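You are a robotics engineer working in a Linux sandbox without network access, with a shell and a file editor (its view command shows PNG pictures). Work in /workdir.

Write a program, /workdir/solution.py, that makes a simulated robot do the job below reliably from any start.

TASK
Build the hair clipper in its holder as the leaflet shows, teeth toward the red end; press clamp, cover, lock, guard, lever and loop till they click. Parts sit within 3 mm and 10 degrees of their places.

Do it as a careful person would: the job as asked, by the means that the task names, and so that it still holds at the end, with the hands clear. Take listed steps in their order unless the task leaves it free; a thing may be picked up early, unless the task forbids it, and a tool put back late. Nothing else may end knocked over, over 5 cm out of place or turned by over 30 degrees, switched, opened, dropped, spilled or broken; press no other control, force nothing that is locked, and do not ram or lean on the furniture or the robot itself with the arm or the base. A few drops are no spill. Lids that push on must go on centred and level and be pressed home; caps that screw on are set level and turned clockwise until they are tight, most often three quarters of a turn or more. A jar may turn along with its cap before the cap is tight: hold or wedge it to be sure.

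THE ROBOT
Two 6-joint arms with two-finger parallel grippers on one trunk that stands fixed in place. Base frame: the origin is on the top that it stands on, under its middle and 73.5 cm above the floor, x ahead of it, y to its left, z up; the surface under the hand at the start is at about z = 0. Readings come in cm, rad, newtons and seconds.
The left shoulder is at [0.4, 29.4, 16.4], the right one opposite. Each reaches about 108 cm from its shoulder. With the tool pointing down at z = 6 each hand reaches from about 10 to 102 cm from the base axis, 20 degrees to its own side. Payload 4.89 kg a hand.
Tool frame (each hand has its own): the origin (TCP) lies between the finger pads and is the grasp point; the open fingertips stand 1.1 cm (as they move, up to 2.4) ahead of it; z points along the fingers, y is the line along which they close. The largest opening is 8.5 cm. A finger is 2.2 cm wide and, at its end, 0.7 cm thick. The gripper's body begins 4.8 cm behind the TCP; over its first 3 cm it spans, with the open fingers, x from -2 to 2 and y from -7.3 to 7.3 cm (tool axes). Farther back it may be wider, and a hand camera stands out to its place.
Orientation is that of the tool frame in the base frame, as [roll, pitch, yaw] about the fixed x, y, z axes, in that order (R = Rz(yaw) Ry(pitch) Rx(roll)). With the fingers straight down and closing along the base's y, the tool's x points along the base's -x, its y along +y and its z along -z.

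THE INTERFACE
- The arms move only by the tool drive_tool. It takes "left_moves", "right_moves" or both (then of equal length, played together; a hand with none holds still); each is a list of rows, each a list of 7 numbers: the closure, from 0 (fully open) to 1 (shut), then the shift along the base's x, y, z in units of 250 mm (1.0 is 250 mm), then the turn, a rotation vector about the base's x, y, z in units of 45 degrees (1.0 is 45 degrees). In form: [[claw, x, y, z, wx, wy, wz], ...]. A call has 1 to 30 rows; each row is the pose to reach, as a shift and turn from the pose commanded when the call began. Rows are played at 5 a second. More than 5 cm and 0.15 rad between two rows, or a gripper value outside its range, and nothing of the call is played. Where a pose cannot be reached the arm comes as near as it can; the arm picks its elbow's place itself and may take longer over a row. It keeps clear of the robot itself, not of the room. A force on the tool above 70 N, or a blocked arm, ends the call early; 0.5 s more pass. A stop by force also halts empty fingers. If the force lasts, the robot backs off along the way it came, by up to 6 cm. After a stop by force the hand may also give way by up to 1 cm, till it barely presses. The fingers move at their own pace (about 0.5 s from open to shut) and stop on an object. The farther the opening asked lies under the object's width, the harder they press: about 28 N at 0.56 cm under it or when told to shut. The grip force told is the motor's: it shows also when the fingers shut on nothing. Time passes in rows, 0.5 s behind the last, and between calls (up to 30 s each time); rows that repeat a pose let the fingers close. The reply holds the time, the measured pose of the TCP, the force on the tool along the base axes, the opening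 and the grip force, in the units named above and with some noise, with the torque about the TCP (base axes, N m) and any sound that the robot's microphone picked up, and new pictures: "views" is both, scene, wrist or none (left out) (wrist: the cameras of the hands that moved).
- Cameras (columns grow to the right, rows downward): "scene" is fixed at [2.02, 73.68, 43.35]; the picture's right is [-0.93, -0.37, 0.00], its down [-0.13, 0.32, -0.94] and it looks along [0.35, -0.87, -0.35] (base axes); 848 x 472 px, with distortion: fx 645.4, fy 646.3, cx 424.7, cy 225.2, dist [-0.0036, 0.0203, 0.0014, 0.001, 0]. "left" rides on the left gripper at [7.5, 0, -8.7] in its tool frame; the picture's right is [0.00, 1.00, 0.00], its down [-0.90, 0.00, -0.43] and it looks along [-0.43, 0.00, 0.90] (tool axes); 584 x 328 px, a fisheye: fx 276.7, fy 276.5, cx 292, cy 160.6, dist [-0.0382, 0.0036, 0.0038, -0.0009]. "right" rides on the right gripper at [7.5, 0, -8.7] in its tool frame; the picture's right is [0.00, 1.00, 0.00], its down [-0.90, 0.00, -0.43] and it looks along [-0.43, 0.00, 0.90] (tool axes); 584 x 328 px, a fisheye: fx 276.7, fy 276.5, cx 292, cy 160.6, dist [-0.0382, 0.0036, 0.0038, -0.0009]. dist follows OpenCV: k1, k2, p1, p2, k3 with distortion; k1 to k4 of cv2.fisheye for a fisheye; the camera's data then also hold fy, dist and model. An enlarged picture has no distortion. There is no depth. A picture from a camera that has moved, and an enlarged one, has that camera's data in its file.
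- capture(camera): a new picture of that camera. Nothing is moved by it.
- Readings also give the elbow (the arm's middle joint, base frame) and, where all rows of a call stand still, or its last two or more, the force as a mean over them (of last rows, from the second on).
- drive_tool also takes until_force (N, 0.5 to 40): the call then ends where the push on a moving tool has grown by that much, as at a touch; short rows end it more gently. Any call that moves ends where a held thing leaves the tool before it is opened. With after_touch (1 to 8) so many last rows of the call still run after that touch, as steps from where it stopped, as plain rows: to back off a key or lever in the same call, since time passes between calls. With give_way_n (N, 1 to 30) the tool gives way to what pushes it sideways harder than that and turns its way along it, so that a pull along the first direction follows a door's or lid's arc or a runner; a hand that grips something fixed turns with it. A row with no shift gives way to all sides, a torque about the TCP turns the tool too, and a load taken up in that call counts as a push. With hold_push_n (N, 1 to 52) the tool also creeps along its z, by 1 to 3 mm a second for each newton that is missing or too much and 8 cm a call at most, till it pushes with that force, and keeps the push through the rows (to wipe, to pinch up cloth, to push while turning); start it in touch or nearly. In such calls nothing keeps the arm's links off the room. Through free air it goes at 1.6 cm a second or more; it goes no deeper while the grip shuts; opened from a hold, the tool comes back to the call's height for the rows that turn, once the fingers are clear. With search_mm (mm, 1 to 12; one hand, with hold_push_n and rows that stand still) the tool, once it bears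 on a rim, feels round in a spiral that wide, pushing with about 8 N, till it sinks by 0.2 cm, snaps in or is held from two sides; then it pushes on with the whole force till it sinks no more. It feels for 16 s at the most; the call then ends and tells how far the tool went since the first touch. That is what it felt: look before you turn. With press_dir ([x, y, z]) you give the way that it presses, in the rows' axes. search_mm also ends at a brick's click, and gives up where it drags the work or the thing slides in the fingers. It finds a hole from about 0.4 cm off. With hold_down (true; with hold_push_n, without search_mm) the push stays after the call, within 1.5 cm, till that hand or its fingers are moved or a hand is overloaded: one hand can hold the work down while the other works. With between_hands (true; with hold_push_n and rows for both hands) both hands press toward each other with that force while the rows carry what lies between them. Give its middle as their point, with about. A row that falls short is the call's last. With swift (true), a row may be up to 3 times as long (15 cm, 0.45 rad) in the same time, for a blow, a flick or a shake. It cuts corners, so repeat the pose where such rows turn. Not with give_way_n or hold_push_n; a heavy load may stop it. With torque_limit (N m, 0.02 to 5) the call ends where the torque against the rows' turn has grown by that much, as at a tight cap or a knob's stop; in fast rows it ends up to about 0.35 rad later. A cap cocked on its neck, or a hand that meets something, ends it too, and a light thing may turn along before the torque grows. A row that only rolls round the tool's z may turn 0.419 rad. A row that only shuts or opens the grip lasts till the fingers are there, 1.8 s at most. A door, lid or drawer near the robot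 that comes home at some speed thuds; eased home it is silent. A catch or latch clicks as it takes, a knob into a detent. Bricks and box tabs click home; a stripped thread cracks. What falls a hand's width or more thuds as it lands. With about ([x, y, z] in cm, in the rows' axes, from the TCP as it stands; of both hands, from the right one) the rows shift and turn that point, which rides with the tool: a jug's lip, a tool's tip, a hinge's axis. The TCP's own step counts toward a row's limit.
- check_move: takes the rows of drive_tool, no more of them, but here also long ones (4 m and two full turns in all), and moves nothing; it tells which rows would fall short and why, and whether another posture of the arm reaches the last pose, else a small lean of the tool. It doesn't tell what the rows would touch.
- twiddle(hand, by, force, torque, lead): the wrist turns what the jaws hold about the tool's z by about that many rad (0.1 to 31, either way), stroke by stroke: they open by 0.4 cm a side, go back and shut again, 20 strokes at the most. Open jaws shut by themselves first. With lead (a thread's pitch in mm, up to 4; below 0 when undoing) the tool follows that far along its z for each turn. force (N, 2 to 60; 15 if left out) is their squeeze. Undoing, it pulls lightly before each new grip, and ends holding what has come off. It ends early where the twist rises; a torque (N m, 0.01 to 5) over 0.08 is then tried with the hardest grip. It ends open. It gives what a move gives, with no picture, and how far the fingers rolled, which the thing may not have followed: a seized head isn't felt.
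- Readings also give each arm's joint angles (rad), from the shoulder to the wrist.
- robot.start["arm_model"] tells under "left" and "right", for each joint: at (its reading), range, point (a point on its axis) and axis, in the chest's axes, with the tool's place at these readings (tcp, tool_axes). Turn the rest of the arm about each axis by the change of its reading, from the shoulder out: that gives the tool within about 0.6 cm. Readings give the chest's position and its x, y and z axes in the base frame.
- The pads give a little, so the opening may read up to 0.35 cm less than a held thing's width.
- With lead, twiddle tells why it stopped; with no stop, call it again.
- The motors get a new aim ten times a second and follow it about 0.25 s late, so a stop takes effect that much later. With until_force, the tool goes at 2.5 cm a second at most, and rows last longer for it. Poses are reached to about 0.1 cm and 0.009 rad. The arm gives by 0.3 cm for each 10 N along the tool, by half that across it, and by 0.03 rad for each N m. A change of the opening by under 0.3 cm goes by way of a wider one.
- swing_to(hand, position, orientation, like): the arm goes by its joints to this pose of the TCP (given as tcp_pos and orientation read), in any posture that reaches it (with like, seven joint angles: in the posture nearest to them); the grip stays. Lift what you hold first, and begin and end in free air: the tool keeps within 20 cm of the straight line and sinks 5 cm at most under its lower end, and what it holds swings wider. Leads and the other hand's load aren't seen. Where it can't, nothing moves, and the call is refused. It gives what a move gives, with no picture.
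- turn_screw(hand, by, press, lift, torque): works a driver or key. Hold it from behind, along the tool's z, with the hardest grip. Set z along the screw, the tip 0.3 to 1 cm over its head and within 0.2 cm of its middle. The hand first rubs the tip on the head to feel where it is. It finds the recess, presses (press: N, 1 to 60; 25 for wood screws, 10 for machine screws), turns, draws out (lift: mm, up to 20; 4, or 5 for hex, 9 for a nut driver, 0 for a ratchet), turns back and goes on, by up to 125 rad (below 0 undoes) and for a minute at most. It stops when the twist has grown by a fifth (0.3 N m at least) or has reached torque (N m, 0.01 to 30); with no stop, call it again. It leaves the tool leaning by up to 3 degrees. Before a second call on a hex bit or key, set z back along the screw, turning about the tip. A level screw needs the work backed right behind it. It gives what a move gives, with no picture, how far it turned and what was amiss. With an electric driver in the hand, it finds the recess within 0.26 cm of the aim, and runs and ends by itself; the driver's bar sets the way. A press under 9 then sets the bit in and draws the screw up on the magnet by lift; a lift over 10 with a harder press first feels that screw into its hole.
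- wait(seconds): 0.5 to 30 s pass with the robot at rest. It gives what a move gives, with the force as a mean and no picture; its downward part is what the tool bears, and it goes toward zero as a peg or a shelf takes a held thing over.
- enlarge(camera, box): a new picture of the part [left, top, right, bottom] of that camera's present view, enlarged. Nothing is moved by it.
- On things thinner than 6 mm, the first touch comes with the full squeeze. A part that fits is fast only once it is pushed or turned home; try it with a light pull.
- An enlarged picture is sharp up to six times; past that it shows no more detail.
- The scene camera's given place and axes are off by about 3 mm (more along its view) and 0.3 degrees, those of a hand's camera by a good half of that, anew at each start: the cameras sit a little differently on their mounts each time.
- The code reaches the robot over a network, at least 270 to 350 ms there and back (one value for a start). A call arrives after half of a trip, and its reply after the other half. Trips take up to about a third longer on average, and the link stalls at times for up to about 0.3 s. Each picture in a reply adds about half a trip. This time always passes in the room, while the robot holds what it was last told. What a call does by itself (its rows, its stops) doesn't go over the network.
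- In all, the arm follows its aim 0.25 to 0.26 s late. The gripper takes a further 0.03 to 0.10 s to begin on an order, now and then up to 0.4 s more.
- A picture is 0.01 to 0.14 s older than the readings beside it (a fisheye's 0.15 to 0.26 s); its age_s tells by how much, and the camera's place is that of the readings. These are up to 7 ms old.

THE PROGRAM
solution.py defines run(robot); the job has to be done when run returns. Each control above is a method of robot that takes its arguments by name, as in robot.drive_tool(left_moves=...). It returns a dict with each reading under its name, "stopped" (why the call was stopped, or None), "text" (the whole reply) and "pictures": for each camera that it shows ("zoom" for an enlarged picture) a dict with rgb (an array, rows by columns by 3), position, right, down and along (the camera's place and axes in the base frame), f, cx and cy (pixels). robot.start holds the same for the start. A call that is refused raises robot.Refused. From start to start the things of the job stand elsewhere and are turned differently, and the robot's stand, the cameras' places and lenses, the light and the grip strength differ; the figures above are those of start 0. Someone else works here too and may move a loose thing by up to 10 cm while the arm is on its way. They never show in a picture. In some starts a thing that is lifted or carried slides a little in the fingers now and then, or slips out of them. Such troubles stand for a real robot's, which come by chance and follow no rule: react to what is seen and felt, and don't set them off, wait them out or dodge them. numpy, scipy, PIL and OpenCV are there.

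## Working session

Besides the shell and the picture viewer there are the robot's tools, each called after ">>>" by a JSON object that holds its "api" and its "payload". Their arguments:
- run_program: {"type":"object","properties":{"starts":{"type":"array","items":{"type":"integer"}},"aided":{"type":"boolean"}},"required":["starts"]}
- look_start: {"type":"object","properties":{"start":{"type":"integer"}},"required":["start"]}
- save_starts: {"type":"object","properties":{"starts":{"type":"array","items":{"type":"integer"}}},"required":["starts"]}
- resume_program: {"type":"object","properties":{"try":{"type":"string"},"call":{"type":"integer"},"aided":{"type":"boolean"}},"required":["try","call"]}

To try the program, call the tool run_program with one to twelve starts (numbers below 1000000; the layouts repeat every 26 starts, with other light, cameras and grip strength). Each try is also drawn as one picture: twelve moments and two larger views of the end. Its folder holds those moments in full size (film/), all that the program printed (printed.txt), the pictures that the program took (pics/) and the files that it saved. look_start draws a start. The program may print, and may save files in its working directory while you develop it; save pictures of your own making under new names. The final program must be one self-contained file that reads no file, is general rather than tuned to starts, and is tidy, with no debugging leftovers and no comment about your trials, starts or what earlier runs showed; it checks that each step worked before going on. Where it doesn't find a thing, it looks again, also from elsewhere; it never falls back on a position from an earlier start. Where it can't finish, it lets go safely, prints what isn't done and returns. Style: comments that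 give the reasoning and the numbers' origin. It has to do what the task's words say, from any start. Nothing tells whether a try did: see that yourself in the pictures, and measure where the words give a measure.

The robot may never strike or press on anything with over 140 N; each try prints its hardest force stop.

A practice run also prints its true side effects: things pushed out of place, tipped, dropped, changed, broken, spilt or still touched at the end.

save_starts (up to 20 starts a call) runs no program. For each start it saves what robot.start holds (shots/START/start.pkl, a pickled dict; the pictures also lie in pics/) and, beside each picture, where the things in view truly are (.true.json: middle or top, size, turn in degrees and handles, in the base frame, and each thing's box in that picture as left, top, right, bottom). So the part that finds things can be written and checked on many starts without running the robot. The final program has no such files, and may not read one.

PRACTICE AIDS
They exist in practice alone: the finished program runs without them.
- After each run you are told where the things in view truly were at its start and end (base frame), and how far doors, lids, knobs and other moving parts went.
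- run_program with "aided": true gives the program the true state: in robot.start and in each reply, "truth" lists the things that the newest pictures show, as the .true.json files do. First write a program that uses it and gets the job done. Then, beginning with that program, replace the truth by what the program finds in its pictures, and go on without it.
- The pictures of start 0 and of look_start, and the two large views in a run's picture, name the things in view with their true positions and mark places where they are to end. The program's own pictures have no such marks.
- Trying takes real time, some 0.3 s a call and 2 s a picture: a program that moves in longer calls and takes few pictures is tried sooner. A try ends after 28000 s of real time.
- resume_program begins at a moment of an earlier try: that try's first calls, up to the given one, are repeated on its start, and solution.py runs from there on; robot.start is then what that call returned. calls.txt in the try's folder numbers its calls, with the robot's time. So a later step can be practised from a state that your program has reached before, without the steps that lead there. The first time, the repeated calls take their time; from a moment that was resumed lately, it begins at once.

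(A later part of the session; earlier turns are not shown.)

```bash
cd /workdir; dev/lg 023_start17 lever | cut -c1-210 | head -60; dev/lg 023_start18 loop | cut -c1-210; tail -12 runs/023_start18/calls.txt | cut -c1-250; cat dev/odd.py
```

```text
== lever t 898 call 401 cpu 157
 recognise True q [0.72 0.7 0.47] at [17.4, 25.5, 0.6] err [-0. 0.] 1 tilt 0 est 0
 grasp ('right', False, 0, 0) w 3.99 [ 0.019 -0.014 -0.003 0.002 -0.005 -0.007] 141
 in fingers True [ 0. -0.01 0. -0. -0. 0. ] q0 0.73 max 0.74 w 3.99
 [936 419] TOUCH [-1.1, -0.2, 3.9] 3.99
 [939 421] TOUCH [-1.7, 0.6, 3.1] 3.99
 [954 422] went: [-0.46, 0.14, -1.07] SANK [0.1, 0.4, 3.2] 3.99
 [956 423] TOUCH [-2.0, 0.1, 1.6] 3.99
 lower False off [-0.25 -0.36 -0.06] F [-2.4 -1.3 12.3] w 3.99
 in fingers True [ 0.02 -0. -0. 0. -0. 0. ] q0 0.71 max 0.72 w 3.99
 [965 429] TOUCH [0.4, 0.2, 1.2] 3.99
 [972 434] TOUCH [-0.8, 0.6, 1.6] 3.99
 [990 435] went: [-0.2, 0.01, -0.61] [-2.5, -2.2, 9.2] 3.99
 lower False off [-0.04 -0.17 -0.42] F [-3.8 -3.1 15.5] w 3.99
 [994 438] heard: snap [-0.6, 0.5, -2.1] 3.99
 in fingers True [ 0.04 -0. 0. 0. -0. 0. ] q0 0.46 max 0.57 w 3.99
 [1007 449] TOUCH [-0.2, -1.2, -0.3] 3.99
 [1009 450] TOUCH [1.2, 0.9, 0.2] 3.99
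 [1011 451] TOUCH [-0.5, -0.1, -0.6] 3.99
 lower False off [ 0.04 0.01 -0. ] F [-0.5 -0.1 -0.6] w 3.99
 [1016 453] TOUCH [0.0, 0.2, -1.6] 3.99
 moved aside [25.5 3. 4.2] lean 0
 recognise True q [0.47 0.47 0.39] at [25.6, 1.8, 1.2] err [ 0.2 -0.1] 1 tilt 21 est 0
 [1026 457] TOUCH [0.6, -0.7, 0.1] 5.17
 STOPPED at [25.3 1.7 5.4] goals [[25.5, 3.0, 12.5], [25.3, 1.7, 11.0], [25.3, 1.7, 4.8]] es on the row's line, as far along as the tool got
 recognise True q [0.52 0.51 0.43] at [24.7, 0.6, 1.8] err [-0.5 -0.2] 1 tilt 0 est 0
 grasp ('right', False, 180, 0) w 5.2 False False
 recognise True q [0.47 0.44 0.41] at [24.7, 0.6, 1.8] err [ 0.6 -0. ] -0 tilt 0 est 0
 [1061 468] TOUCH [0.2, 0.3, 0.9] 5.24
 STOPPED at [24.6 0.5 5. ] goals [[23.7, 0.4, 12.5], [24.8, 0.6, 11.0], [24.8, 0.6, 4.8]] es on the row's line, as far along as the tool got
 recognise True q [0.49 0.47 0.44] at [24.7, 0.6, 1.8] err [-0.5 -0.1] 0 tilt 0 est 0
 grasp ('left', False, 180, 0) w 5.23 False False
 recognise True q [0.5 0.49 0.43] at [24.7, 0.6, 1.8] err [ 0.6 -0.1] -0 tilt 0 est 0
 [1091 478] TOUCH [-0.5, 0.3, 0.5] 5.25
 STOPPED at [24.8 0.6 5.1] goals [[23.8, 0.5, 12.5], [24.8, 0.5, 11.0], [24.8, 0.5, 4.8]] es on the row's line, as far along as the tool got
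 recognise True q [0.48 0.46 0.43] at [24.8, 0.6, 1.8] err [-0.5 -0.1] -0 tilt 0 est 0
 grasp ('left', False, 180, 0) w 5.25 False False
 recognise True q [0.44 0.43 0.38] at [24.8, 0.6, 1.8] err [0.6 0. ] 0 tilt 0 est 0
 [1123 488] TOUCH [0.3, 0.1, 1.1] 5.21
 STOPPED at [25. 0.6 5.2] goals [[23.8, 0.5, 12.5], [24.9, 0.6, 11.0], [24.9, 0.6, 4.8]] es on the row's line, as far along as the tool got
 recognise True q [0.46 0.4 0.36] at [24.9, 0.7, 1.8] err [-0.5 -0.1] 0 tilt 0 est 0
 grasp ('right', False, 180, 0) w 5.18 False False
 recognise True q [0.58 0.58 0.57] at [24.9, 0.7, 1.8] err [ 0. -0.6] -0 tilt 0 est 0
 [1154 498] TOUCH [1.5, -0.2, 1.5] 1.8
 STOPPED at [24.8 0.4 5.8] goals [[24.9, 0.3, 5.0]] es on the row's line, as far along as the tool got
 recognise True q [0.52 0.51 0.49] at [25.0, 0.6, 1.8] err [0. 0.5] 0 tilt 0 est 0
 [1169 502] TOUCH [-1.1, 0.3, 0.7] 1.82
 STOPPED at [25.1 1.2 5.9] goals [[24.9, 0.3, 12.6], [25.0, 1.3, 11.0], [25.0, 1.3, 5.0]] es on the row's line, as far along as the tool got
 recognise True q [0.66 0.6 0.48] at [25.0, 0.6, 1.8] err [-0.1 -0.4] -3 tilt 0 est 90
 grasp ('left', False, 0, 75) w 5.24 False False
 recognise False q [0.38 0.37 0.35] truth [25.0, 0.6, 1.8] yaw -90.0 tilt 0
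 search at [25.0, 0.6, 1.8] err [0.5 0. ] 0 tilt 0 est 0
 recognise False q [0.37 0.36 0.35] truth [25.0, 0.6, 1.8] yaw -90.0 tilt 0
 search at [25.0, 0.6, 1.8] err [ 0.5 -0. ] -0 tilt 0 est 0
 recognise False q [0.38 0.37 0.36] truth [25.0, 0.6, 1.8] yaw -90.0 tilt 0
 search at [25.0, 0.6, 1.8] err [0.5 0. ] 0 tilt 0 est 0
 recognise False q [0.39 0.37 0.37] truth [25.0, 0.6, 1.8] yaw -90.0 tilt 0
 search at [25.0, 0.6, 1.8] err [0.5 0.1] -0 tilt 0 est 0
 recognise False q [0.39 0.36 0.36] truth [25.0, 0.6, 1.8] yaw -90.0 tilt 0
 search at [25.0, 0.6, 1.8] err [0.4 0. ] -0 tilt 0 est 0
== loop t 697 call 340 cpu 83
 recognise True q [0.69 0.69 0.69] at [17.4, 42.0, 0.5] err [-0.1 0. ] -1 tilt 0 est 0
 truth in seat [-21.38 -17.55 -4.09] yaw -151 tilt 0 [0.0, 0.9]
Stopped: row 4 steps farther than a row can; nothing moved. Not built in: loop
335 690.3 s drive_tool
336 693.2 s drive_tool
337 694.6 s drive_tool
338 695.9 s drive_tool
339 697.2 s drive_tool
340 697.5 s enlarge
341 704.6 s drive_tool
342 711.9 s drive_tool
343 714.8 s drive_tool
344 715.2 s enlarge
345 723.3 s drive_tool
346 726.2 s drive_tool
import sys,re,glob
def short(l):
    l=re.sub(r'the (left|right) tool went since the first touch','went',l).replace('it sank and bears again, or is held from two sides','SANK')
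    l=re.sub(r'stopped in row \d+ \((left|right) hand\):','',l); l=re.sub(r' +',' ',l).replace('[ ','[').replace(' ]',']'); l=re.sub(r'(?<!\d)0\.','.',l)
    return l.replace(' tilt 0','').replace('recognise','rec').replace('in fingers','inf').replace('the held thing left the tool','LEFT').strip()
if __name__=='__main__':
  lim=int(sys.argv[2]) if len(sys.argv)>2 else 14
  for d in sorted(glob.glob('runs/'+sys.argv[1]),key=lambda d:int(d.split('start')[1])):
    t=open(d+'/log.txt').read(); print('#####',d[5:],re.findall(r'right (-\S+) missing (.*)',t))
    for b in t.split('\n== ')[1:]:
        L=b.split('\n'); m=re.search(r'seated \[(.*?)\] (\S+)',b)
        bad=b.count('recognise')!=1 or 'False' in re.sub(r"grasp \(.*?\)",'',b) or 'None' in b or 'STOP' in b or 'topped:' in b or 'pop' in b or not m or 'Trace' in b
        if m and not bad:
            v=[abs(float(x)) for x in m.group(1).split()]; bad=max(v[:2])>.2 or max(v[3:])>.06 or float(m.group(2))<(.25 if L[0].startswith('guard') else .5)
        tr=re.search(r'truth in seat \[(.*?)\] yaw (\S+) tilt (\S+)',b)
        if tr and not bad: bad=max(abs(float(x)) for x in tr.group(1).split())>.25 or float(tr.group(3))>4 or (abs(float(tr.group(2)))>6 and L[0].split()[0] not in('slider','clamp','lock'))
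        if bad:
            out=[short(l) for l in L[1:] if l.strip() and not re.search(r'\] (heard: snap )?stopped in row.*TOUCH',l)]
            out=[re.sub(r'(grasp .* w \S+) \[.*','\\1',l) for l in out]
            print(' ==',L[0].split(' cpu')[0]); print('\n'.join('    '+l[:170] for l in (out if len(out)<=lim else out[:lim-3]+['...']+out[-3:])))
```

```bash
cd /workdir && ls && wc -l src/*.py dev/*.py && cat mk && cat src/00_head.py src/10_geom.py
```

```text
dev
mk
pics
runs
shots
solution.py
src
start0
v
    14 src/00_head.py
   196 src/10_geom.py
   176 src/20_models.py
    78 src/25_parts.py
   201 src/30_vision.py
   174 src/40_arm.py
    97 src/50_room.py
   159 src/55_find.py
    76 src/60_holds.py
   422 src/80_job.py
    11 dev/aid.py
    66 dev/base0.py
    11 dev/col1.py
    97 dev/eng.py
    97 dev/eng_old.py
    22 dev/exp1.py
    20 dev/exp2.py
    12 dev/exp3.py
    29 dev/exp4.py
     6 dev/fake.py
    34 dev/fit2.py
    27 dev/fit3.py
    26 dev/fit_cover.py
    44 dev/fit_guard.py
    27 dev/fit_holder.py
    76 dev/fit_parts.py
    49 dev/fit_shell.py
   108 dev/hooks.py
   109 dev/job1.py
    23 dev/lay.py
    15 dev/lib.py
    13 dev/mont.py
    20 dev/odd.py
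    10 dev/plot.py
     6 dev/save.py
    17 dev/t1.py
    21 dev/t10.py
    22 dev/t11.py
    28 dev/t12.py
    16 dev/t13.py
    14 dev/t14.py
    25 dev/t15.py
    14 dev/t16.py
    14 dev/t17.py
     9 dev/t18.py
    16 dev/t19.py
    19 dev/t2.py
    13 dev/t20.py
    15 dev/t21.py
     9 dev/t22.py
    26 dev/t23.py
    12 dev/t24.py
    20 dev/t25.py
    15 dev/t26.py
     9 dev/t27.py
    19 dev/t28.py
    33 dev/t3.py
    13 dev/t4.py
    20 dev/t5.py
    12 dev/t6.py
    27 dev/t7.py
    20 dev/t8.py
    16 dev/t9.py
    14 dev/tab.py
  3059 total
#!/bin/bash
# mk hooks aid exp1 : builds solution.py from the sources and these dev files
cd /workdir; cat src/*.py > solution.py; for f in "$@"; do if [ -f dev/$f.py ]; then cat dev/$f.py; else echo "$f"; fi >> solution.py; done; python3 -m py_compile solution.py; rm -rf __pycache__
"""Builds the hair clipper in its holder, in the order of the leaflet.

Lengths are cm, angles degrees unless a name says otherwise. Each thing has a frame of its
own with z up from its foot and x toward the teeth of the finished clipper. The hand's frame
is the tool's turned upright: y along the closing line, z up, the camera on its -x side.
"""
from contextlib import suppress

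import cv2
import numpy as np
from scipy.spatial import ConvexHull
from scipy.spatial.transform import Rotation


# ---------------------------------------------------------------- poses

def pose(x=0.0, y=0.0, z=0.0, yaw=0.0):
    """4x4 pose of an upright thing; cm and degrees."""
    T = np.eye(4)
    c, s = np.cos(np.radians(yaw)), np.sin(np.radians(yaw))
    T[:2, :2] = [[c, -s], [s, c]]
    T[:3, 3] = x, y, z
    return T


def pitch(angle):
    """A turn about y."""
    return twist([0, 0, 0, 0, np.radians(angle), 0])


def twist(v):
    """4x4 pose from a shift (cm) and a rotation vector (rad)."""
    T = np.eye(4)
    T[:3, :3] = Rotation.from_rotvec(v[3:]).as_matrix()
    T[:3, 3] = v[:3]
    return T


def untwist(T):
    return np.r_[T[:3, 3], Rotation.from_matrix(T[:3, :3]).as_rotvec()]


def inv(T):
    return np.linalg.inv(T)


def apply(T, points):
    return np.asarray(points, float) @ T[:3, :3].T + T[:3, 3]


def yaw_of(T):
    return np.degrees(np.arctan2(T[1, 0] - T[0, 1], T[0, 0] + T[1, 1]))


def upright(T):
    return T[2, 2] > 0.99


def wrap(angle, period=360.0):
    return (angle + period / 2) % period - period / 2


def unit(v):
    return v / (np.linalg.norm(v, axis=-1, keepdims=True) + 1e-12)


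# ---------------------------------------------------------------- shapes

CREASE, OUTLINE, MARK = 0, 1, 2


class Shape:
    """A thing as the cameras see it: edges to look for, and convex solids that hide them.

    An edge lies between two faces and may be rounded. A CREASE shows whenever one of
    its faces does, an OUTLINE only where the surface turns away, a MARK lies in a face.
    """

    def __init__(self, spacing):
        self.spacing = spacing
        self.edges = []
        self.solids = []
        self.corners = []

    def edge(self, a, b, n1, n2, radius=0.0, kind=CREASE):
        self.edges.append(np.r_[a, b, n1, n2, radius, kind, self.spacing])

    def prism(self, outline, z0, z1, radius=0.0, smooth=False, creases=True, frame=None,
              edges="top side foot", solid=True):
        """The counter-clockwise outline drawn out from z0 to z1, its edges rounded by radius."""
        M = np.eye(3) if frame is None else np.array(frame, float).T
        P = np.array(outline, float)
        along = unit(np.roll(P, -1, 0) - P)
        out = np.c_[along[:, 1], -along[:, 0]]
        before = np.roll(out, 1, 0)
        core = P - radius * (out + before) / (1 + (out * before).sum(1))[:, None]
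        up, kind = M[:, 2], CREASE if creases else OUTLINE
        for i in range(len(P)):
            a, b, n = core[i], core[(i + 1) % len(P)], M @ np.r_[out[i], 0]
            if "top" in edges:
                self.edge(M @ np.r_[a, z1 - radius], M @ np.r_[b, z1 - radius], n, up, radius, kind)
            if "foot" in edges:
                self.edge(M @ np.r_[a, z0 + radius], M @ np.r_[b, z0 + radius], n, -up, radius, kind)
            if "side" in edges:
                self.edge(M @ np.r_[a, z0 + radius], M @ np.r_[a, z1 - radius], n, M @ np.r_[before[i], 0],
                          radius, OUTLINE if smooth else kind)
        if solid:
            normals = np.vstack([np.c_[out, np.zeros(len(P))], [0, 0, 1], [0, 0, -1]])
            self.solids.append((normals @ M.T, np.r_[(out * P).sum(1), z1, -z0] - 0.45 * radius - 0.01))
            self.corners.append(np.vstack([np.c_[P, np.full(len(P), z)] for z in (z0, z1)]) @ M.T)

    def box(self, x0, x1, y0, y1, z0, z1, radius=0.0, **options):
        (x0, x1), (y0, y1) = sorted((x0, x1)), sorted((y0, y1))
        self.prism([(x0, y0), (x1, y0), (x1, y1), (x0, y1)], z0, z1, radius, **options)

    def rod(self, x, y, r, z0, z1, radius=0.0, **options):
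        self.prism(circle(x, y, r), z0, z1, radius, smooth=True, **options)

    def loft(self, rings):
        """A smooth skin over counter-clockwise rings, from the bottom up; only its outline shows."""
        R = np.array(rings, float)
        faces = unit(np.cross(np.roll(R, -1, 1)[:-1] - R[1:], np.roll(R, -1, 1)[1:] - R[:-1]))
        faces = np.concatenate([np.tile([0, 0, -1.0], (1, R.shape[1], 1)), faces,
                                np.tile([0, 0, 1.0], (1, R.shape[1], 1))])
        for k, i in np.ndindex(R.shape[:2]):
            self.edge(R[k, i], R[k, (i + 1) % R.shape[1]], faces[k, i], faces[k + 1, i], kind=OUTLINE)
            if k:
                self.edge(R[k - 1, i], R[k, i], faces[k, i - 1], faces[k, i], kind=OUTLINE)
        self.corners.append(R.reshape(-1, 3))

    def mark(self, points, normal=(0, 0, 1), closed=True):
        P = np.array(points, float)
        for i in range(len(P) - (not closed)):
            self.edge(P[i], P[(i + 1) % len(P)], normal, normal, 0.0, MARK)

    def hole(self, x, y, r, z, normal=(0, 0, 1)):
        self.mark(np.c_[circle(x, y, r), np.full(20, z)], normal)

    def finish(self):
        """Spreads points along the edges."""
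        E = np.array(self.edges)
        count = np.maximum(1, np.round(np.linalg.norm(E[:, 3:6] - E[:, :3], axis=1) / E[:, 14])).astype(int)
        E, share = np.repeat(E, count, axis=0), np.concatenate([(np.arange(n) + 0.5) / n for n in count])
        self.points = E[:, :3] + (E[:, 3:6] - E[:, :3]) * share[:, None]
        self.tangents = unit(E[:, 3:6] - E[:, :3])
        self.n1, self.n2, self.radius, self.kind = E[:, 6:9], E[:, 9:12], E[:, 12], E[:, 13]
        self.hull = np.vstack(self.corners)
        self.middle = (self.hull.min(0) + self.hull.max(0)) / 2
        self.reach = np.linalg.norm(self.hull - self.middle, axis=1).max()
        cells = (np.array(list(np.ndindex(11, 11, 5))) - [5, 5, 2]) / [11, 11, 5]
        grid = self.middle + np.ptp(self.hull, axis=0) * cells
        self.inner = grid[np.any([(grid @ normals.T < offsets).all(1) for normals, offsets in self.solids], axis=0)]
        return self

    def pivot(self, T):
        """A level frame at the middle of the shape at T."""
        return pose(*apply(T, self.middle), yaw_of(T))

    def stance(self, T):
        """T shifted to stand on the table with its middle over the origin."""
        return pose(*-apply(T, self.middle)[:2], -apply(T, self.hull)[:, 2].min()) @ T

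    def tumbled(self):
        """Its stances on a side, on an end and upside down: on faces of its hull that have its weight over them."""
        centre, faces = self.inner.mean(0), ConvexHull(self.hull).equations
        heights = -faces @ np.r_[centre, 1]
        feet = centre + heights[:, None] * faces[:, :3]
        stable = (np.c_[feet, np.ones(len(feet))] @ faces.T < 1e-3).all(1)
        for down in [(0, 0, 1), (0, 1, 0), (0, -1, 0), (1, 0, 0), (-1, 0, 0)]:
            k = np.argmax(stable * (faces[:, :3] @ down))
            # Nothing comes to rest with its weight three times as high as it need be.
            if faces[k, :3] @ down > 0.8 and (down[2] or heights[k] < 3 * heights.min()):
                axis = unit(np.cross(faces[k, :3], [1e-6, 0, -1]))
                yield self.stance(twist(np.r_[0, 0, 0, axis * np.arccos(np.clip(-faces[k, 2], -1, 1))]))

    def hides(self, points, eye):
        """Which points (own frame) have one of the solids between them and the eye."""
        ray = eye - points
        start = points + 0.03 * unit(ray)
        hidden = np.zeros(len(points), bool)
        for normals, offsets in self.solids:
            room, speed = offsets - start @ normals.T, ray @ normals.T
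            t = room / np.where(np.abs(speed) < 1e-9, 1e-9, speed)
            enter = np.where(speed <= -1e-9, t, 0).max(1)
            leave = np.where(speed > -1e-9, t, 1).min(1)
            hidden |= np.maximum(enter, 0) < leave
        return hidden

    def facing(self, eye):
        """The points as an eye (own frame) sees them on the rounded edges, and which of them face it."""
        view = unit(eye - self.points)
        front1, front2 = (self.n1 * view).sum(1) > 0.02, (self.n2 * view).sum(1) > 0.02
        between = unit(self.n1 + self.n2)
        grazing = unit(np.cross(self.tangents, view))
        grazing *= np.sign((grazing * between).sum(1))[:, None]
        outline = front1 != front2
        points = self.points + self.radius[:, None] * np.where(outline[:, None], grazing, between)
        return points, outline | (front1 & front2 & (self.kind != OUTLINE))


def circle(x, y, r, n=20):
    a = np.arange(n) * 2 * np.pi / n
    r = r / np.cos(np.pi / n)
    return np.c_[x + r * np.cos(a), y + r * np.sin(a)]


ALONG_X = [(0, 0, 1), (0, -1, 0), (1, 0, 0)]    # outline in (z, -y), drawn out along x
ALONG_Y = [(1, 0, 0), (0, 0, 1), (0, -1, 0)]    # outline in (x, z), drawn out along -y
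```

```bash
cd /workdir && cat src/80_job.py
```

```text
# ---------------------------------------------------------------- the job

SQUEEZE = 0.8           # the fingers are asked this far under the part's width, for their full force
GIVE = 0.03             # cm by which the arm gives for each newton
HOME = 0.13             # a part that is felt to stop higher than this over its seat is not on it
FOUND = 0.42            # the least share of a part's edges that counts as seeing it
LEAFLET_CORNERS = np.array([(x, y, z) for x in (-LEAFLET_HALF_WIDTH, LEAFLET_HALF_WIDTH) for y, z in LEAFLET_SECTION])


class Failed(Exception):
    """A step did not work."""


def camera_over(point, yaw, distance):
    """The upright hand's pose that has the point in the middle of its camera's picture."""
    camera = pose(yaw=yaw) @ CAMERA
    return pose(*(point - camera[:3, 2] * distance - camera[:3, 3]), yaw)


class Job:
    def __init__(self, robot):
        self.robot = robot
        self.arms = [Arm(robot, "left"), Arm(robot, "right")]
        self.room = Room(self.arms)
        self.parts = leaflet_steps()
        self.holder = holder_shape()
        self.holder_at = None
        self.shell_in_holder = SHELL_IN_HOLDER
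        self.built = []
        self.lying = {}     # where the parts on the table were last seen
        self.lost_at = {}   # where a part that is missing was last known to be
        self.rest = {}      # where thin parts have lain, and so where their rest stands
        self.holds = []     # the ways to take the part whose turn it is
        self.hold = None    # that of them by which it is in the hand

    def seat_of(self, part):
        return self.holder_at @ self.shell_in_holder @ part.seat

    def travel(self, goal, **options):
        load = None if self.hold is None else apply(self.hold.held, self.hold.part.box)
        self.arm.go(*self.room.route(self.arm, goal, load), step=4.0 if load is None else 3.0, **options)

    def use(self, arm):
        """One arm works while the other rests."""
        if arm is not self.arm:
            self.travel(self.room.rest_pose(self.arm))
            self.arm = arm

    # ------------------------------------------------------------ looking round

    def survey(self):
        """Each arm in turn looks over its half of the table and learns how its camera sits."""
        for arm in self.arms:
            arm.go(pose(z=max(0, 34 - arm.pose[2, 3])) @ arm.pose)      # well over the leaflets, 26.5 cm high
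        wide, found = [], []
        for arm in self.arms[::-1]:
            self.use(arm)
            for x, y in ((30, 25), (26, 8), (34, 15)):
                self.travel(pose(x, y * arm.side, 50))
                wide.append(arm.look())
                self.room.leaflets = find_leaflets(wide)
                if self.holder_at is None:
                    self.holder_at = find_holder(wide[-1], self.holder)
                if self.room.leaflets and self.holder_at is not None:
                    break
            else:
                raise Failed("the holder or the leaflet is not to be seen")
            self.room.right = find_right_edge(wide[0], self.arms[1].base)
            self.room.front = apply(self.room.leaflets[0], LEAFLET_CORNERS)[:, 0].max()
            found += self.sweep(self.parts)
            self.calibrate()
        share_out(found, self.lying)

    def sweep(self, parts):
        """Sightings on this arm's half of the table: from outside and from inside, to see round the arm's base."""
        side, found = self.arm.side, []
        for hand, y in ((pose(25, 8 * side, 50, 90 * side), 14), (pose(34, 42.2 * side + 3.7, 50, -90 * side), 34)):
            self.travel(hand)
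            for x in (15, 48):
                found += self.sight(np.array([x, y * side, 0.0]), 22, parts)
        return found

    def sight(self, point, radius, parts):
        view = self.arm.look_at(point, radius)
        balls = np.vstack([arm.balls(arm.pose, arm.opening)[6:] for arm in self.arms] + [PEDESTAL])
        solids = [(LEAFLET_CORNERS, T) for T in self.room.leaflets] + [(self.holder.hull, self.holder_at)]
        return sightings(view, free_table(view, self.room, balls, solids), parts)

    def search(self, part):
        """Looks round where the part was last known to be, and then over the whole table."""
        self.arm.opening = OPEN
        if part in self.lost_at:
            x, y = self.lost_at.pop(part)
            over = [pose(x, y, 34, yaw) @ pose(-back) for back in (6, 14) for yaw in (0, 45, -45, 90, -90, 135, -135)]
            with suppress(Stopped):     # to look, any pose near there will do
                self.travel(max(over, key=lambda T: self.room.ease(self.arm, T)))
            share_out([s for s in self.sight(np.array([x, y, 0]), 15, [part]) if s[0] > 0.4], self.lying)
        if part not in self.lying:
            found = []
            for arm in sorted(self.arms, key=lambda arm: arm is not self.arm):
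                self.use(arm)
                found += self.sweep(self.parts[len(self.built):])
            self.lying = {}
            share_out(found, self.lying)
        if part not in self.lying:
            raise Failed("it is nowhere to be seen")

    def calibrate(self):
        """Finds how the camera sits on its mount, and the holder's exact place, from four sides of the holder."""
        arm, views = self.arm, []
        arm.opening = OPEN
        sides = [(camera_over(apply(self.holder_at, [x, 0, 2]), yaw_of(self.holder_at) + turn, distance), x, distance)
                 for x, turn, distance in ((0, 90, 26), (6, 0, 18), (-6, 180, 18), (0, -90, 26))]
        for T, x, distance in sorted(sides, key=lambda side: arm.wrist(side[0]) * arm.side):
            point = apply(self.holder_at, [x, 0, 2])
            options = [camera_over(point, yaw_of(T) + turn, distance + more) for more in (0, 8) for turn in (0, 25, -25)]
            self.travel(max(options, key=lambda T: self.room.ease(arm, T)))
            view = arm.look_at(point, distance / 2)
            views.append((view, view.camera, place_of(view, self.holder, self.holder_at, 1.5, (-2, 0, 2))[0]))
        # The mount is off by about 0.15 cm and 3 mrad; the holder stands level on the table.
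        spread, u = np.array([0.2, 0.2, 0.3, 0.005, 0.005, 0.005, 0.5, 0.5, 0.03, 0, 0, 0.02]), np.zeros(12)
        start = views[0][2]

        def misfit(u):
            misses = []
            for (view, camera, _), (points, pixels, normals, _) in zip(views, seen):
                view.camera = camera @ twist(u[:6])
                miss = view.project(apply(start @ twist(u[6:]), points)) - pixels
                misses.append((miss * normals).sum(1) / view.scale(start[:3, 3]))
            return np.concatenate(misses)
        for first, reach, tolerance in ((True, 0.1, 0.2), (False, 0.1, 0.04), (False, 0.08, 0.03)):
            seen = []
            for view, camera, alone in views:
                view.camera = camera @ twist(u[:6])
                seen.append(matches(view, self.holder, alone if first else start @ twist(u[6:]), reach))
            u = settle(misfit, np.concatenate([s[3] for s in seen]), u, spread, tolerance)
        arm.mount, self.holder_at = arm.mount @ twist(u[:6]), start @ twist(u[6:])

    # ------------------------------------------------------------ picking up

    def boxes_around(self, part):
        boxes = [(T, other.low, other.high) for other, T in self.lying.items() if other is not part]
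        boxes += [(T, other.low - [0, 0, REST_HEIGHT], other.high * [1, 1, 0]) for other, T in self.rest.items()
                  if not (other is part and part in self.lying and on_the_rest(part, self.lying[part]))]
        boxes.append((self.holder_at, (-11.5, -4.5, 0), (11.5, 4.5, 1.2)))
        return boxes + [(self.holder_at, (-11.5, -3.5, 0), (10.5, 3, BUILT_HEIGHT))]

    def choose(self, part):
        hold = best_hold(self.holds, self.lying[part], self.room, self.boxes_around(part), self.seat_of(part), self.arm)
        if hold is None:
            raise Failed("no hand can get at it")
        return hold

    def pick(self, part):
        """One try at taking the part from the table. A hold that has failed counts as worse from then on."""
        if part not in self.lying:
            self.search(part)
        hold = self.choose(part)
        self.use(hold.arm)
        with suppress(Stopped):
            self.arm.opening = min(OPEN, hold.width + 3)
            self.travel(hold.hand(self.lying[part]) @ pose(z=LOOK_HEIGHT))
            if not self.recognise(part):
                return
            hold = self.choose(part)
            if hold.arm is not self.arm or self.grasp(part, hold):
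                return
        for other in self.holds:
            other.cost += 12 * (other.key == hold.key)

    def recognise(self, part):
        """Looks at where the part was last seen, and notes where it lies now."""
        middle = apply(self.lying.pop(part), part.shape.middle)
        self.lost_at[part] = middle[:2]
        T, quality = recognised(self.arm.look_at(middle, part.shape.reach + 2), part, middle)
        if quality > FOUND:
            self.lying[part] = T
        return quality > FOUND

    def close_view(self, part, T):
        return self.arm.look_at(apply(T, part.shape.middle), min(7, part.shape.reach + 1))

    def grasp(self, part, hold):
        """Down to just over the part, a last look, further down and close; tells whether the part is held."""
        arm, shape, T = self.arm, part.shape, self.lying[part]
        hand = hold.hand(T)
        above = pose(z=apply(T, shape.hull)[:, 2].max() + 0.3 - fingertips(hand, hold.width)[:, 2].min())
        arm.opening = hold.width + SPARE_OPENING
        self.travel(above @ hand @ pose(z=1.2), until_force=8)
        if not arm.can_reach(hand):
            return False
        T, quality = fit(self.close_view(part, T), shape, T, [0.2, 0.2, 0, 0, 0, 0.05], about=shape.pivot(T))
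        if quality < FOUND:
            return False
        hand = hold.hand(T)
        arm.go(above @ hand)
        arm.trim(above @ hand, 0.07)
        if not self.close_on(hold, hand):
            return False
        if on_the_rest(part, self.lying.pop(part)):
            self.rest[part] = T
        # The pads have centred and squared it; it still lies at its level.
        moved = arm.pose @ inv(hand)
        T = pose(*apply(moved, T[:3, 3])[:2], T[2, 3], yaw_of(moved)) @ pose(*-T[:3, 3]) @ T @ hold.turn
        view = self.close_view(part, T)
        T, _ = fit(view, shape, T, [0.1, 0.1, 0, 0, 0, 0.02], about=shape.pivot(T))
        hold.held, hold.imprint = inv(arm.pose) @ T, imprint(view, shape, T)
        return True

    def close_on(self, hold, hand):
        """Feels its way down to the hand pose and closes the fingers; tells whether they have the part."""
        arm, opening = self.arm, self.arm.opening
        arm.advance(hand[:3, 3] - arm.pose[:3, 3], 5, 0.4)
        if np.linalg.norm(hand[:3, 3] - arm.pose[:3, 3]) < 0.4:
            arm.trim(hand, 0.06, 4)
            arm.fingers(hold.width - SQUEEZE)
            if self.holding(hold):
                self.hold = hold
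                return True
            arm.fingers(opening)
        return False

    def holding(self, hold):
        return abs(self.arm.width - hold.width) < 0.35

    def let_go(self, spare):
        self.arm.fingers(self.hold.width + spare)
        self.hold = None

    def in_fingers(self, view):
        """Notes where the part is in the hand now; tells whether it is still fit to be built in."""
        hold, hand = self.hold, self.arm.pose
        about = hand @ pose(*apply(hold.held, hold.part.shape.middle))
        # It has stayed, slid down or along, or turned about the closing line. One picture can't tell a mix of these
        # from none, and as highlights wander, each has to fit better by a margin.
        guesses = [(pose(), [0.03, 0.03, 0, 0, 0, 0.005], 0)]
        guesses += [(pose(z=-z), [0.015, 0.03, 0.15, 0, 0, 0.005], 0.12) for z in (0.25, 0.5, 0.75, 1)]
        guesses += [(pose(x), [0.15, 0.03, 0, 0, 0, 0.005], 0.15) for x in (-0.3, 0.3)]
        guesses += [(pitch(turn), [0.05, 0.03, 0.05, 0, 0.1, 0.005], 0.22) for turn in (-24, -12, 12, 24)]
        held, best = hold.held, 0.35
        for move, spread, margin in guesses:
            T, quality = fit(view, hold.imprint, about @ move @ inv(about) @ hand @ held, spread, about=about @ move)
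            if quality - margin > best:
                hold.held, best = inv(hand) @ T, quality - margin
        return best > 0.35 and abs(hold.held[0, 2]) < 0.1

    def move_aside(self):
        """Sets the held part down, as upright as the hand can lean, on a free spot from which its own grip can take it."""
        arm, hold, part = self.arm, self.hold, self.hold.part
        boxes, seat = self.boxes_around(part), self.seat_of(part)
        self.holds = holds_of(part, self.arms)
        direct = [other for other in self.holds if not other.cost]
        hand = pitch(np.clip(np.degrees(np.arctan2(-hold.held[0, 2], hold.held[2, 2])), *LEANS))
        hand = part.shape.stance(hand @ hold.held) @ inv(hold.held)
        hand = pose(z=max(0, -fingertips(hand, hold.width)[:, 2].min())) @ hand
        standing = part.shape.stance(pose(yaw=yaw_of(hand @ hold.held)))
        x0, y0, _ = apply(arm.pose @ hold.held, part.shape.middle)
        places = [(np.hypot(x - x0, y - y0) + abs(turn) / 30, pose(x, y, 0, yaw_of(arm.pose) + turn))
                  for x in range(14, 46, 3) for y in range(-30, 31, 3) for turn in range(-135, 181, 45)]
        for _, spot in sorted(places, key=lambda place: place[0]):
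            balls = np.c_[apply(spot @ standing, part.box), np.full(len(part.box), 3.0)]
            if all(gap_to_box(balls, *box) > 0 for box in boxes) and hold.trouble(spot @ hand, self.room, boxes) < 3 and \
                    any(other.trouble_at(spot @ standing, self.room, boxes, seat) == 0 for other in direct):
                break
        else:
            raise Failed("there is no free spot to take it anew")
        self.travel(pose(z=2) @ spot @ hand)
        arm.advance([0, 0, -2.3], 3)
        part.fallen |= not upright(arm.pose @ hold.held) or arm.pose[2, 3] > hand[2, 3] + 0.5
        self.let_go(SPARE_OPENING)
        self.lying[part] = spot @ standing

    # ------------------------------------------------------------ building in

    def site(self, view, hiders=()):
        """Where this picture has the holder and the shell. Taken from the same picture as the part in the hand,
        what is left of the camera's error drops out between them."""
        shell = self.parts[0]
        hiders = list(hiders) + [(part.shape, self.seat_of(part)) for part in self.built[1:]]
        in_holder = [(shell.shape, self.seat_of(shell))] if self.built else []
        H, _ = fit(view, self.holder, self.holder_at, [0.05, 0.05, 0, 0, 0, 0.003], hiders + in_holder)
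        S = H @ self.shell_in_holder
        if self.built:
            S, _ = fit(view, shell.shape, S, [0.05, 0.05, 0, 0, 0, 0.005], hiders)
        return H, S

    def site_view(self, part, point):
        return self.arm.look_at(point, 6.5 if part.shape.reach > 5 else 4.5)

    def seat_seen(self, view, part):
        hiders = [(part.shape, self.arm.pose @ self.hold.held)]
        _, S = self.site(view, hiders)
        if part.name == "guard":
            # It clips onto the steel plate, which has some play on its pins.
            plate, lock = self.built[-2:]
            hiders.append((lock.shape, S @ lock.seat))
            S = fit(view, plate.shape, S @ plate.seat, [0.05, 0.1, 0, 0, 0, 0.02], hiders)[0] @ inv(plate.seat)
        return S @ part.seat

    def lower(self, part, goal):
        """Brings the hand down to the goal; tells whether the part is home."""
        arm, above, earlier = self.arm, pose(z=part.entry + 0.3) @ goal, len(self.arm.heard)

        def gap():
            return arm.pose[2, 3] - goal[2, 3] - part.drop

        def clicked():
            return "snap" in arm.heard[earlier:]

        for _ in range(2):
            arm.go(above)
            arm.trim(above)
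            if part.pivots:
                arm.advance([0, 0, -0.75], 2, 0.06)
                if gap() > part.entry - 0.3:
                    return False
                break
            arm.advance([0, 0, -part.entry - 0.6], 5 if part.clicks else 3)
            if gap() < HOME or clicked():
                break
        else:
            arm.feel_round()
        if not part.clicks:
            return gap() < HOME
        # At some 24 N the parts begin to slide in the fingers, and the guard levers the lock off.
        for force in (9, 14):
            if not clicked() and gap() > -0.4:
                arm.advance([0, 0, -gap() - 0.2 - GIVE * force], force, 0.1)
        return clicked()

    def insert(self, part):
        """One try at putting the held part on its seat and letting go; tells whether it is there."""
        arm, hold, hover = self.arm, self.hold, pose(z=5 if part.pivots else part.entry + 1.5)
        self.travel(hover @ self.seat_of(part) @ inv(hold.held))
        if not self.holding(hold):
            raise Slipped(f"the {part.name} is no longer in the hand")
        view = self.site_view(part, apply(arm.pose @ hold.held, part.shape.middle) - [0, 0, hover[2, 3] / 2.5])
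        hold.direct = self.in_fingers(view)
        if not (hold.direct and self.lower(part, self.seat_seen(view, part) @ inv(hold.held))):
            return False
        hand = arm.pose
        self.let_go(0.6)
        arm.go(pose(z=2) @ arm.aim)
        arm.opening = OPEN
        arm.go(pose(z=2.5) @ arm.aim)
        if self.seated(part):
            return True
        # It lies askew where it was let go: it is taken out, and taken anew from the table.
        arm.opening, hold.direct = hold.width + 0.6, False
        arm.go(pose(z=2) @ hand)
        if not self.close_on(hold, hand):
            raise Slipped(f"the {part.name} is not where it was let go")
        return False

    def seated(self, part):
        """Whether the part is on its seat: its click tells that, or else that no other pose fits the picture better."""
        shape, view = part.shape, self.site_view(part, apply(self.seat_of(part), part.shape.middle))
        self.built.append(part)
        H, S = self.site(view)
        if not part.clicks:
            T, quality = fit(view, shape, S @ part.seat, [0.15, 0.15, 0, 0.02, 0.02, 0.05])
            for roll, tilt in ((0, 0), (0.2, 0), (-0.2, 0), (0, 0.2), (0, -0.2)):
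                about = shape.pivot(T) @ twist([0, 0, 0.3 if roll or tilt else part.entry, roll, tilt, 0])
                U, better = fit(view, shape, about @ inv(shape.pivot(T)) @ T, [0.2, 0.2, 0.05, 0.05, 0.05, 0.05],
                                about=about)
                if quality < 0.3 or better > quality + 0.1 and apart(shape, U, T) > 0.3:
                    self.built.pop()
                    return False
        self.shell_in_holder = inv(H) @ S
        return True

    def press_again(self):
        """After the sound of a catch that opens: presses the catches of the head home again, with shut fingertips."""
        arm = self.arm
        for _ in range(3):
            if "pop" not in self.arms[0].heard + self.arms[1].heard:
                return
            self.arms[0].heard = self.arms[1].heard = ""
            for part in [part for part in self.built if part.name in ("cover", "lock", "guard")]:
                top = apply(self.seat_of(part), [min(0, part.grip[0][0, 3]), 0, part.high[2]])
                arm.opening = 0
                self.travel(pose(*top, yaw_of(arm.aim)) @ pose(z=tip_depth(0) + 1))
                arm.advance([0, 0, -1.6], 9, 0.1)
        raise Failed("a catch keeps opening")

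    def build_in(self, part):
        self.holds = holds_of(part, self.arms)
        for _ in range(30):
            try:
                if self.hold is None:
                    self.pick(part)
                elif not self.hold.direct or self.hold.misses == 3:
                    self.move_aside()
                else:
                    self.hold.misses += 1
                    if self.insert(part):
                        return
            except Slipped:
                self.hold, part.fallen = None, True
                self.lost_at[part] = self.arm.pose[:2, 3]
            except Stopped:
                pass    # the next round goes on from where the hand has got to
        raise Failed("it would not go in")

    def run(self):
        troubles = (Failed, Stopped, self.robot.Refused)
        try:
            self.survey()
            for part in self.parts[len(self.built):]:
                self.build_in(part)
                self.press_again()
        except troubles as trouble:
            print(f"Stopped: {trouble}. Not built in:", ", ".join(part.name for part in self.parts[len(self.built):]))
        with suppress(*troubles):
            if self.hold is not None:
                self.move_aside()
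            self.travel(self.room.rest_pose(self.arm))


def run(robot):
    Job(robot).run()
```

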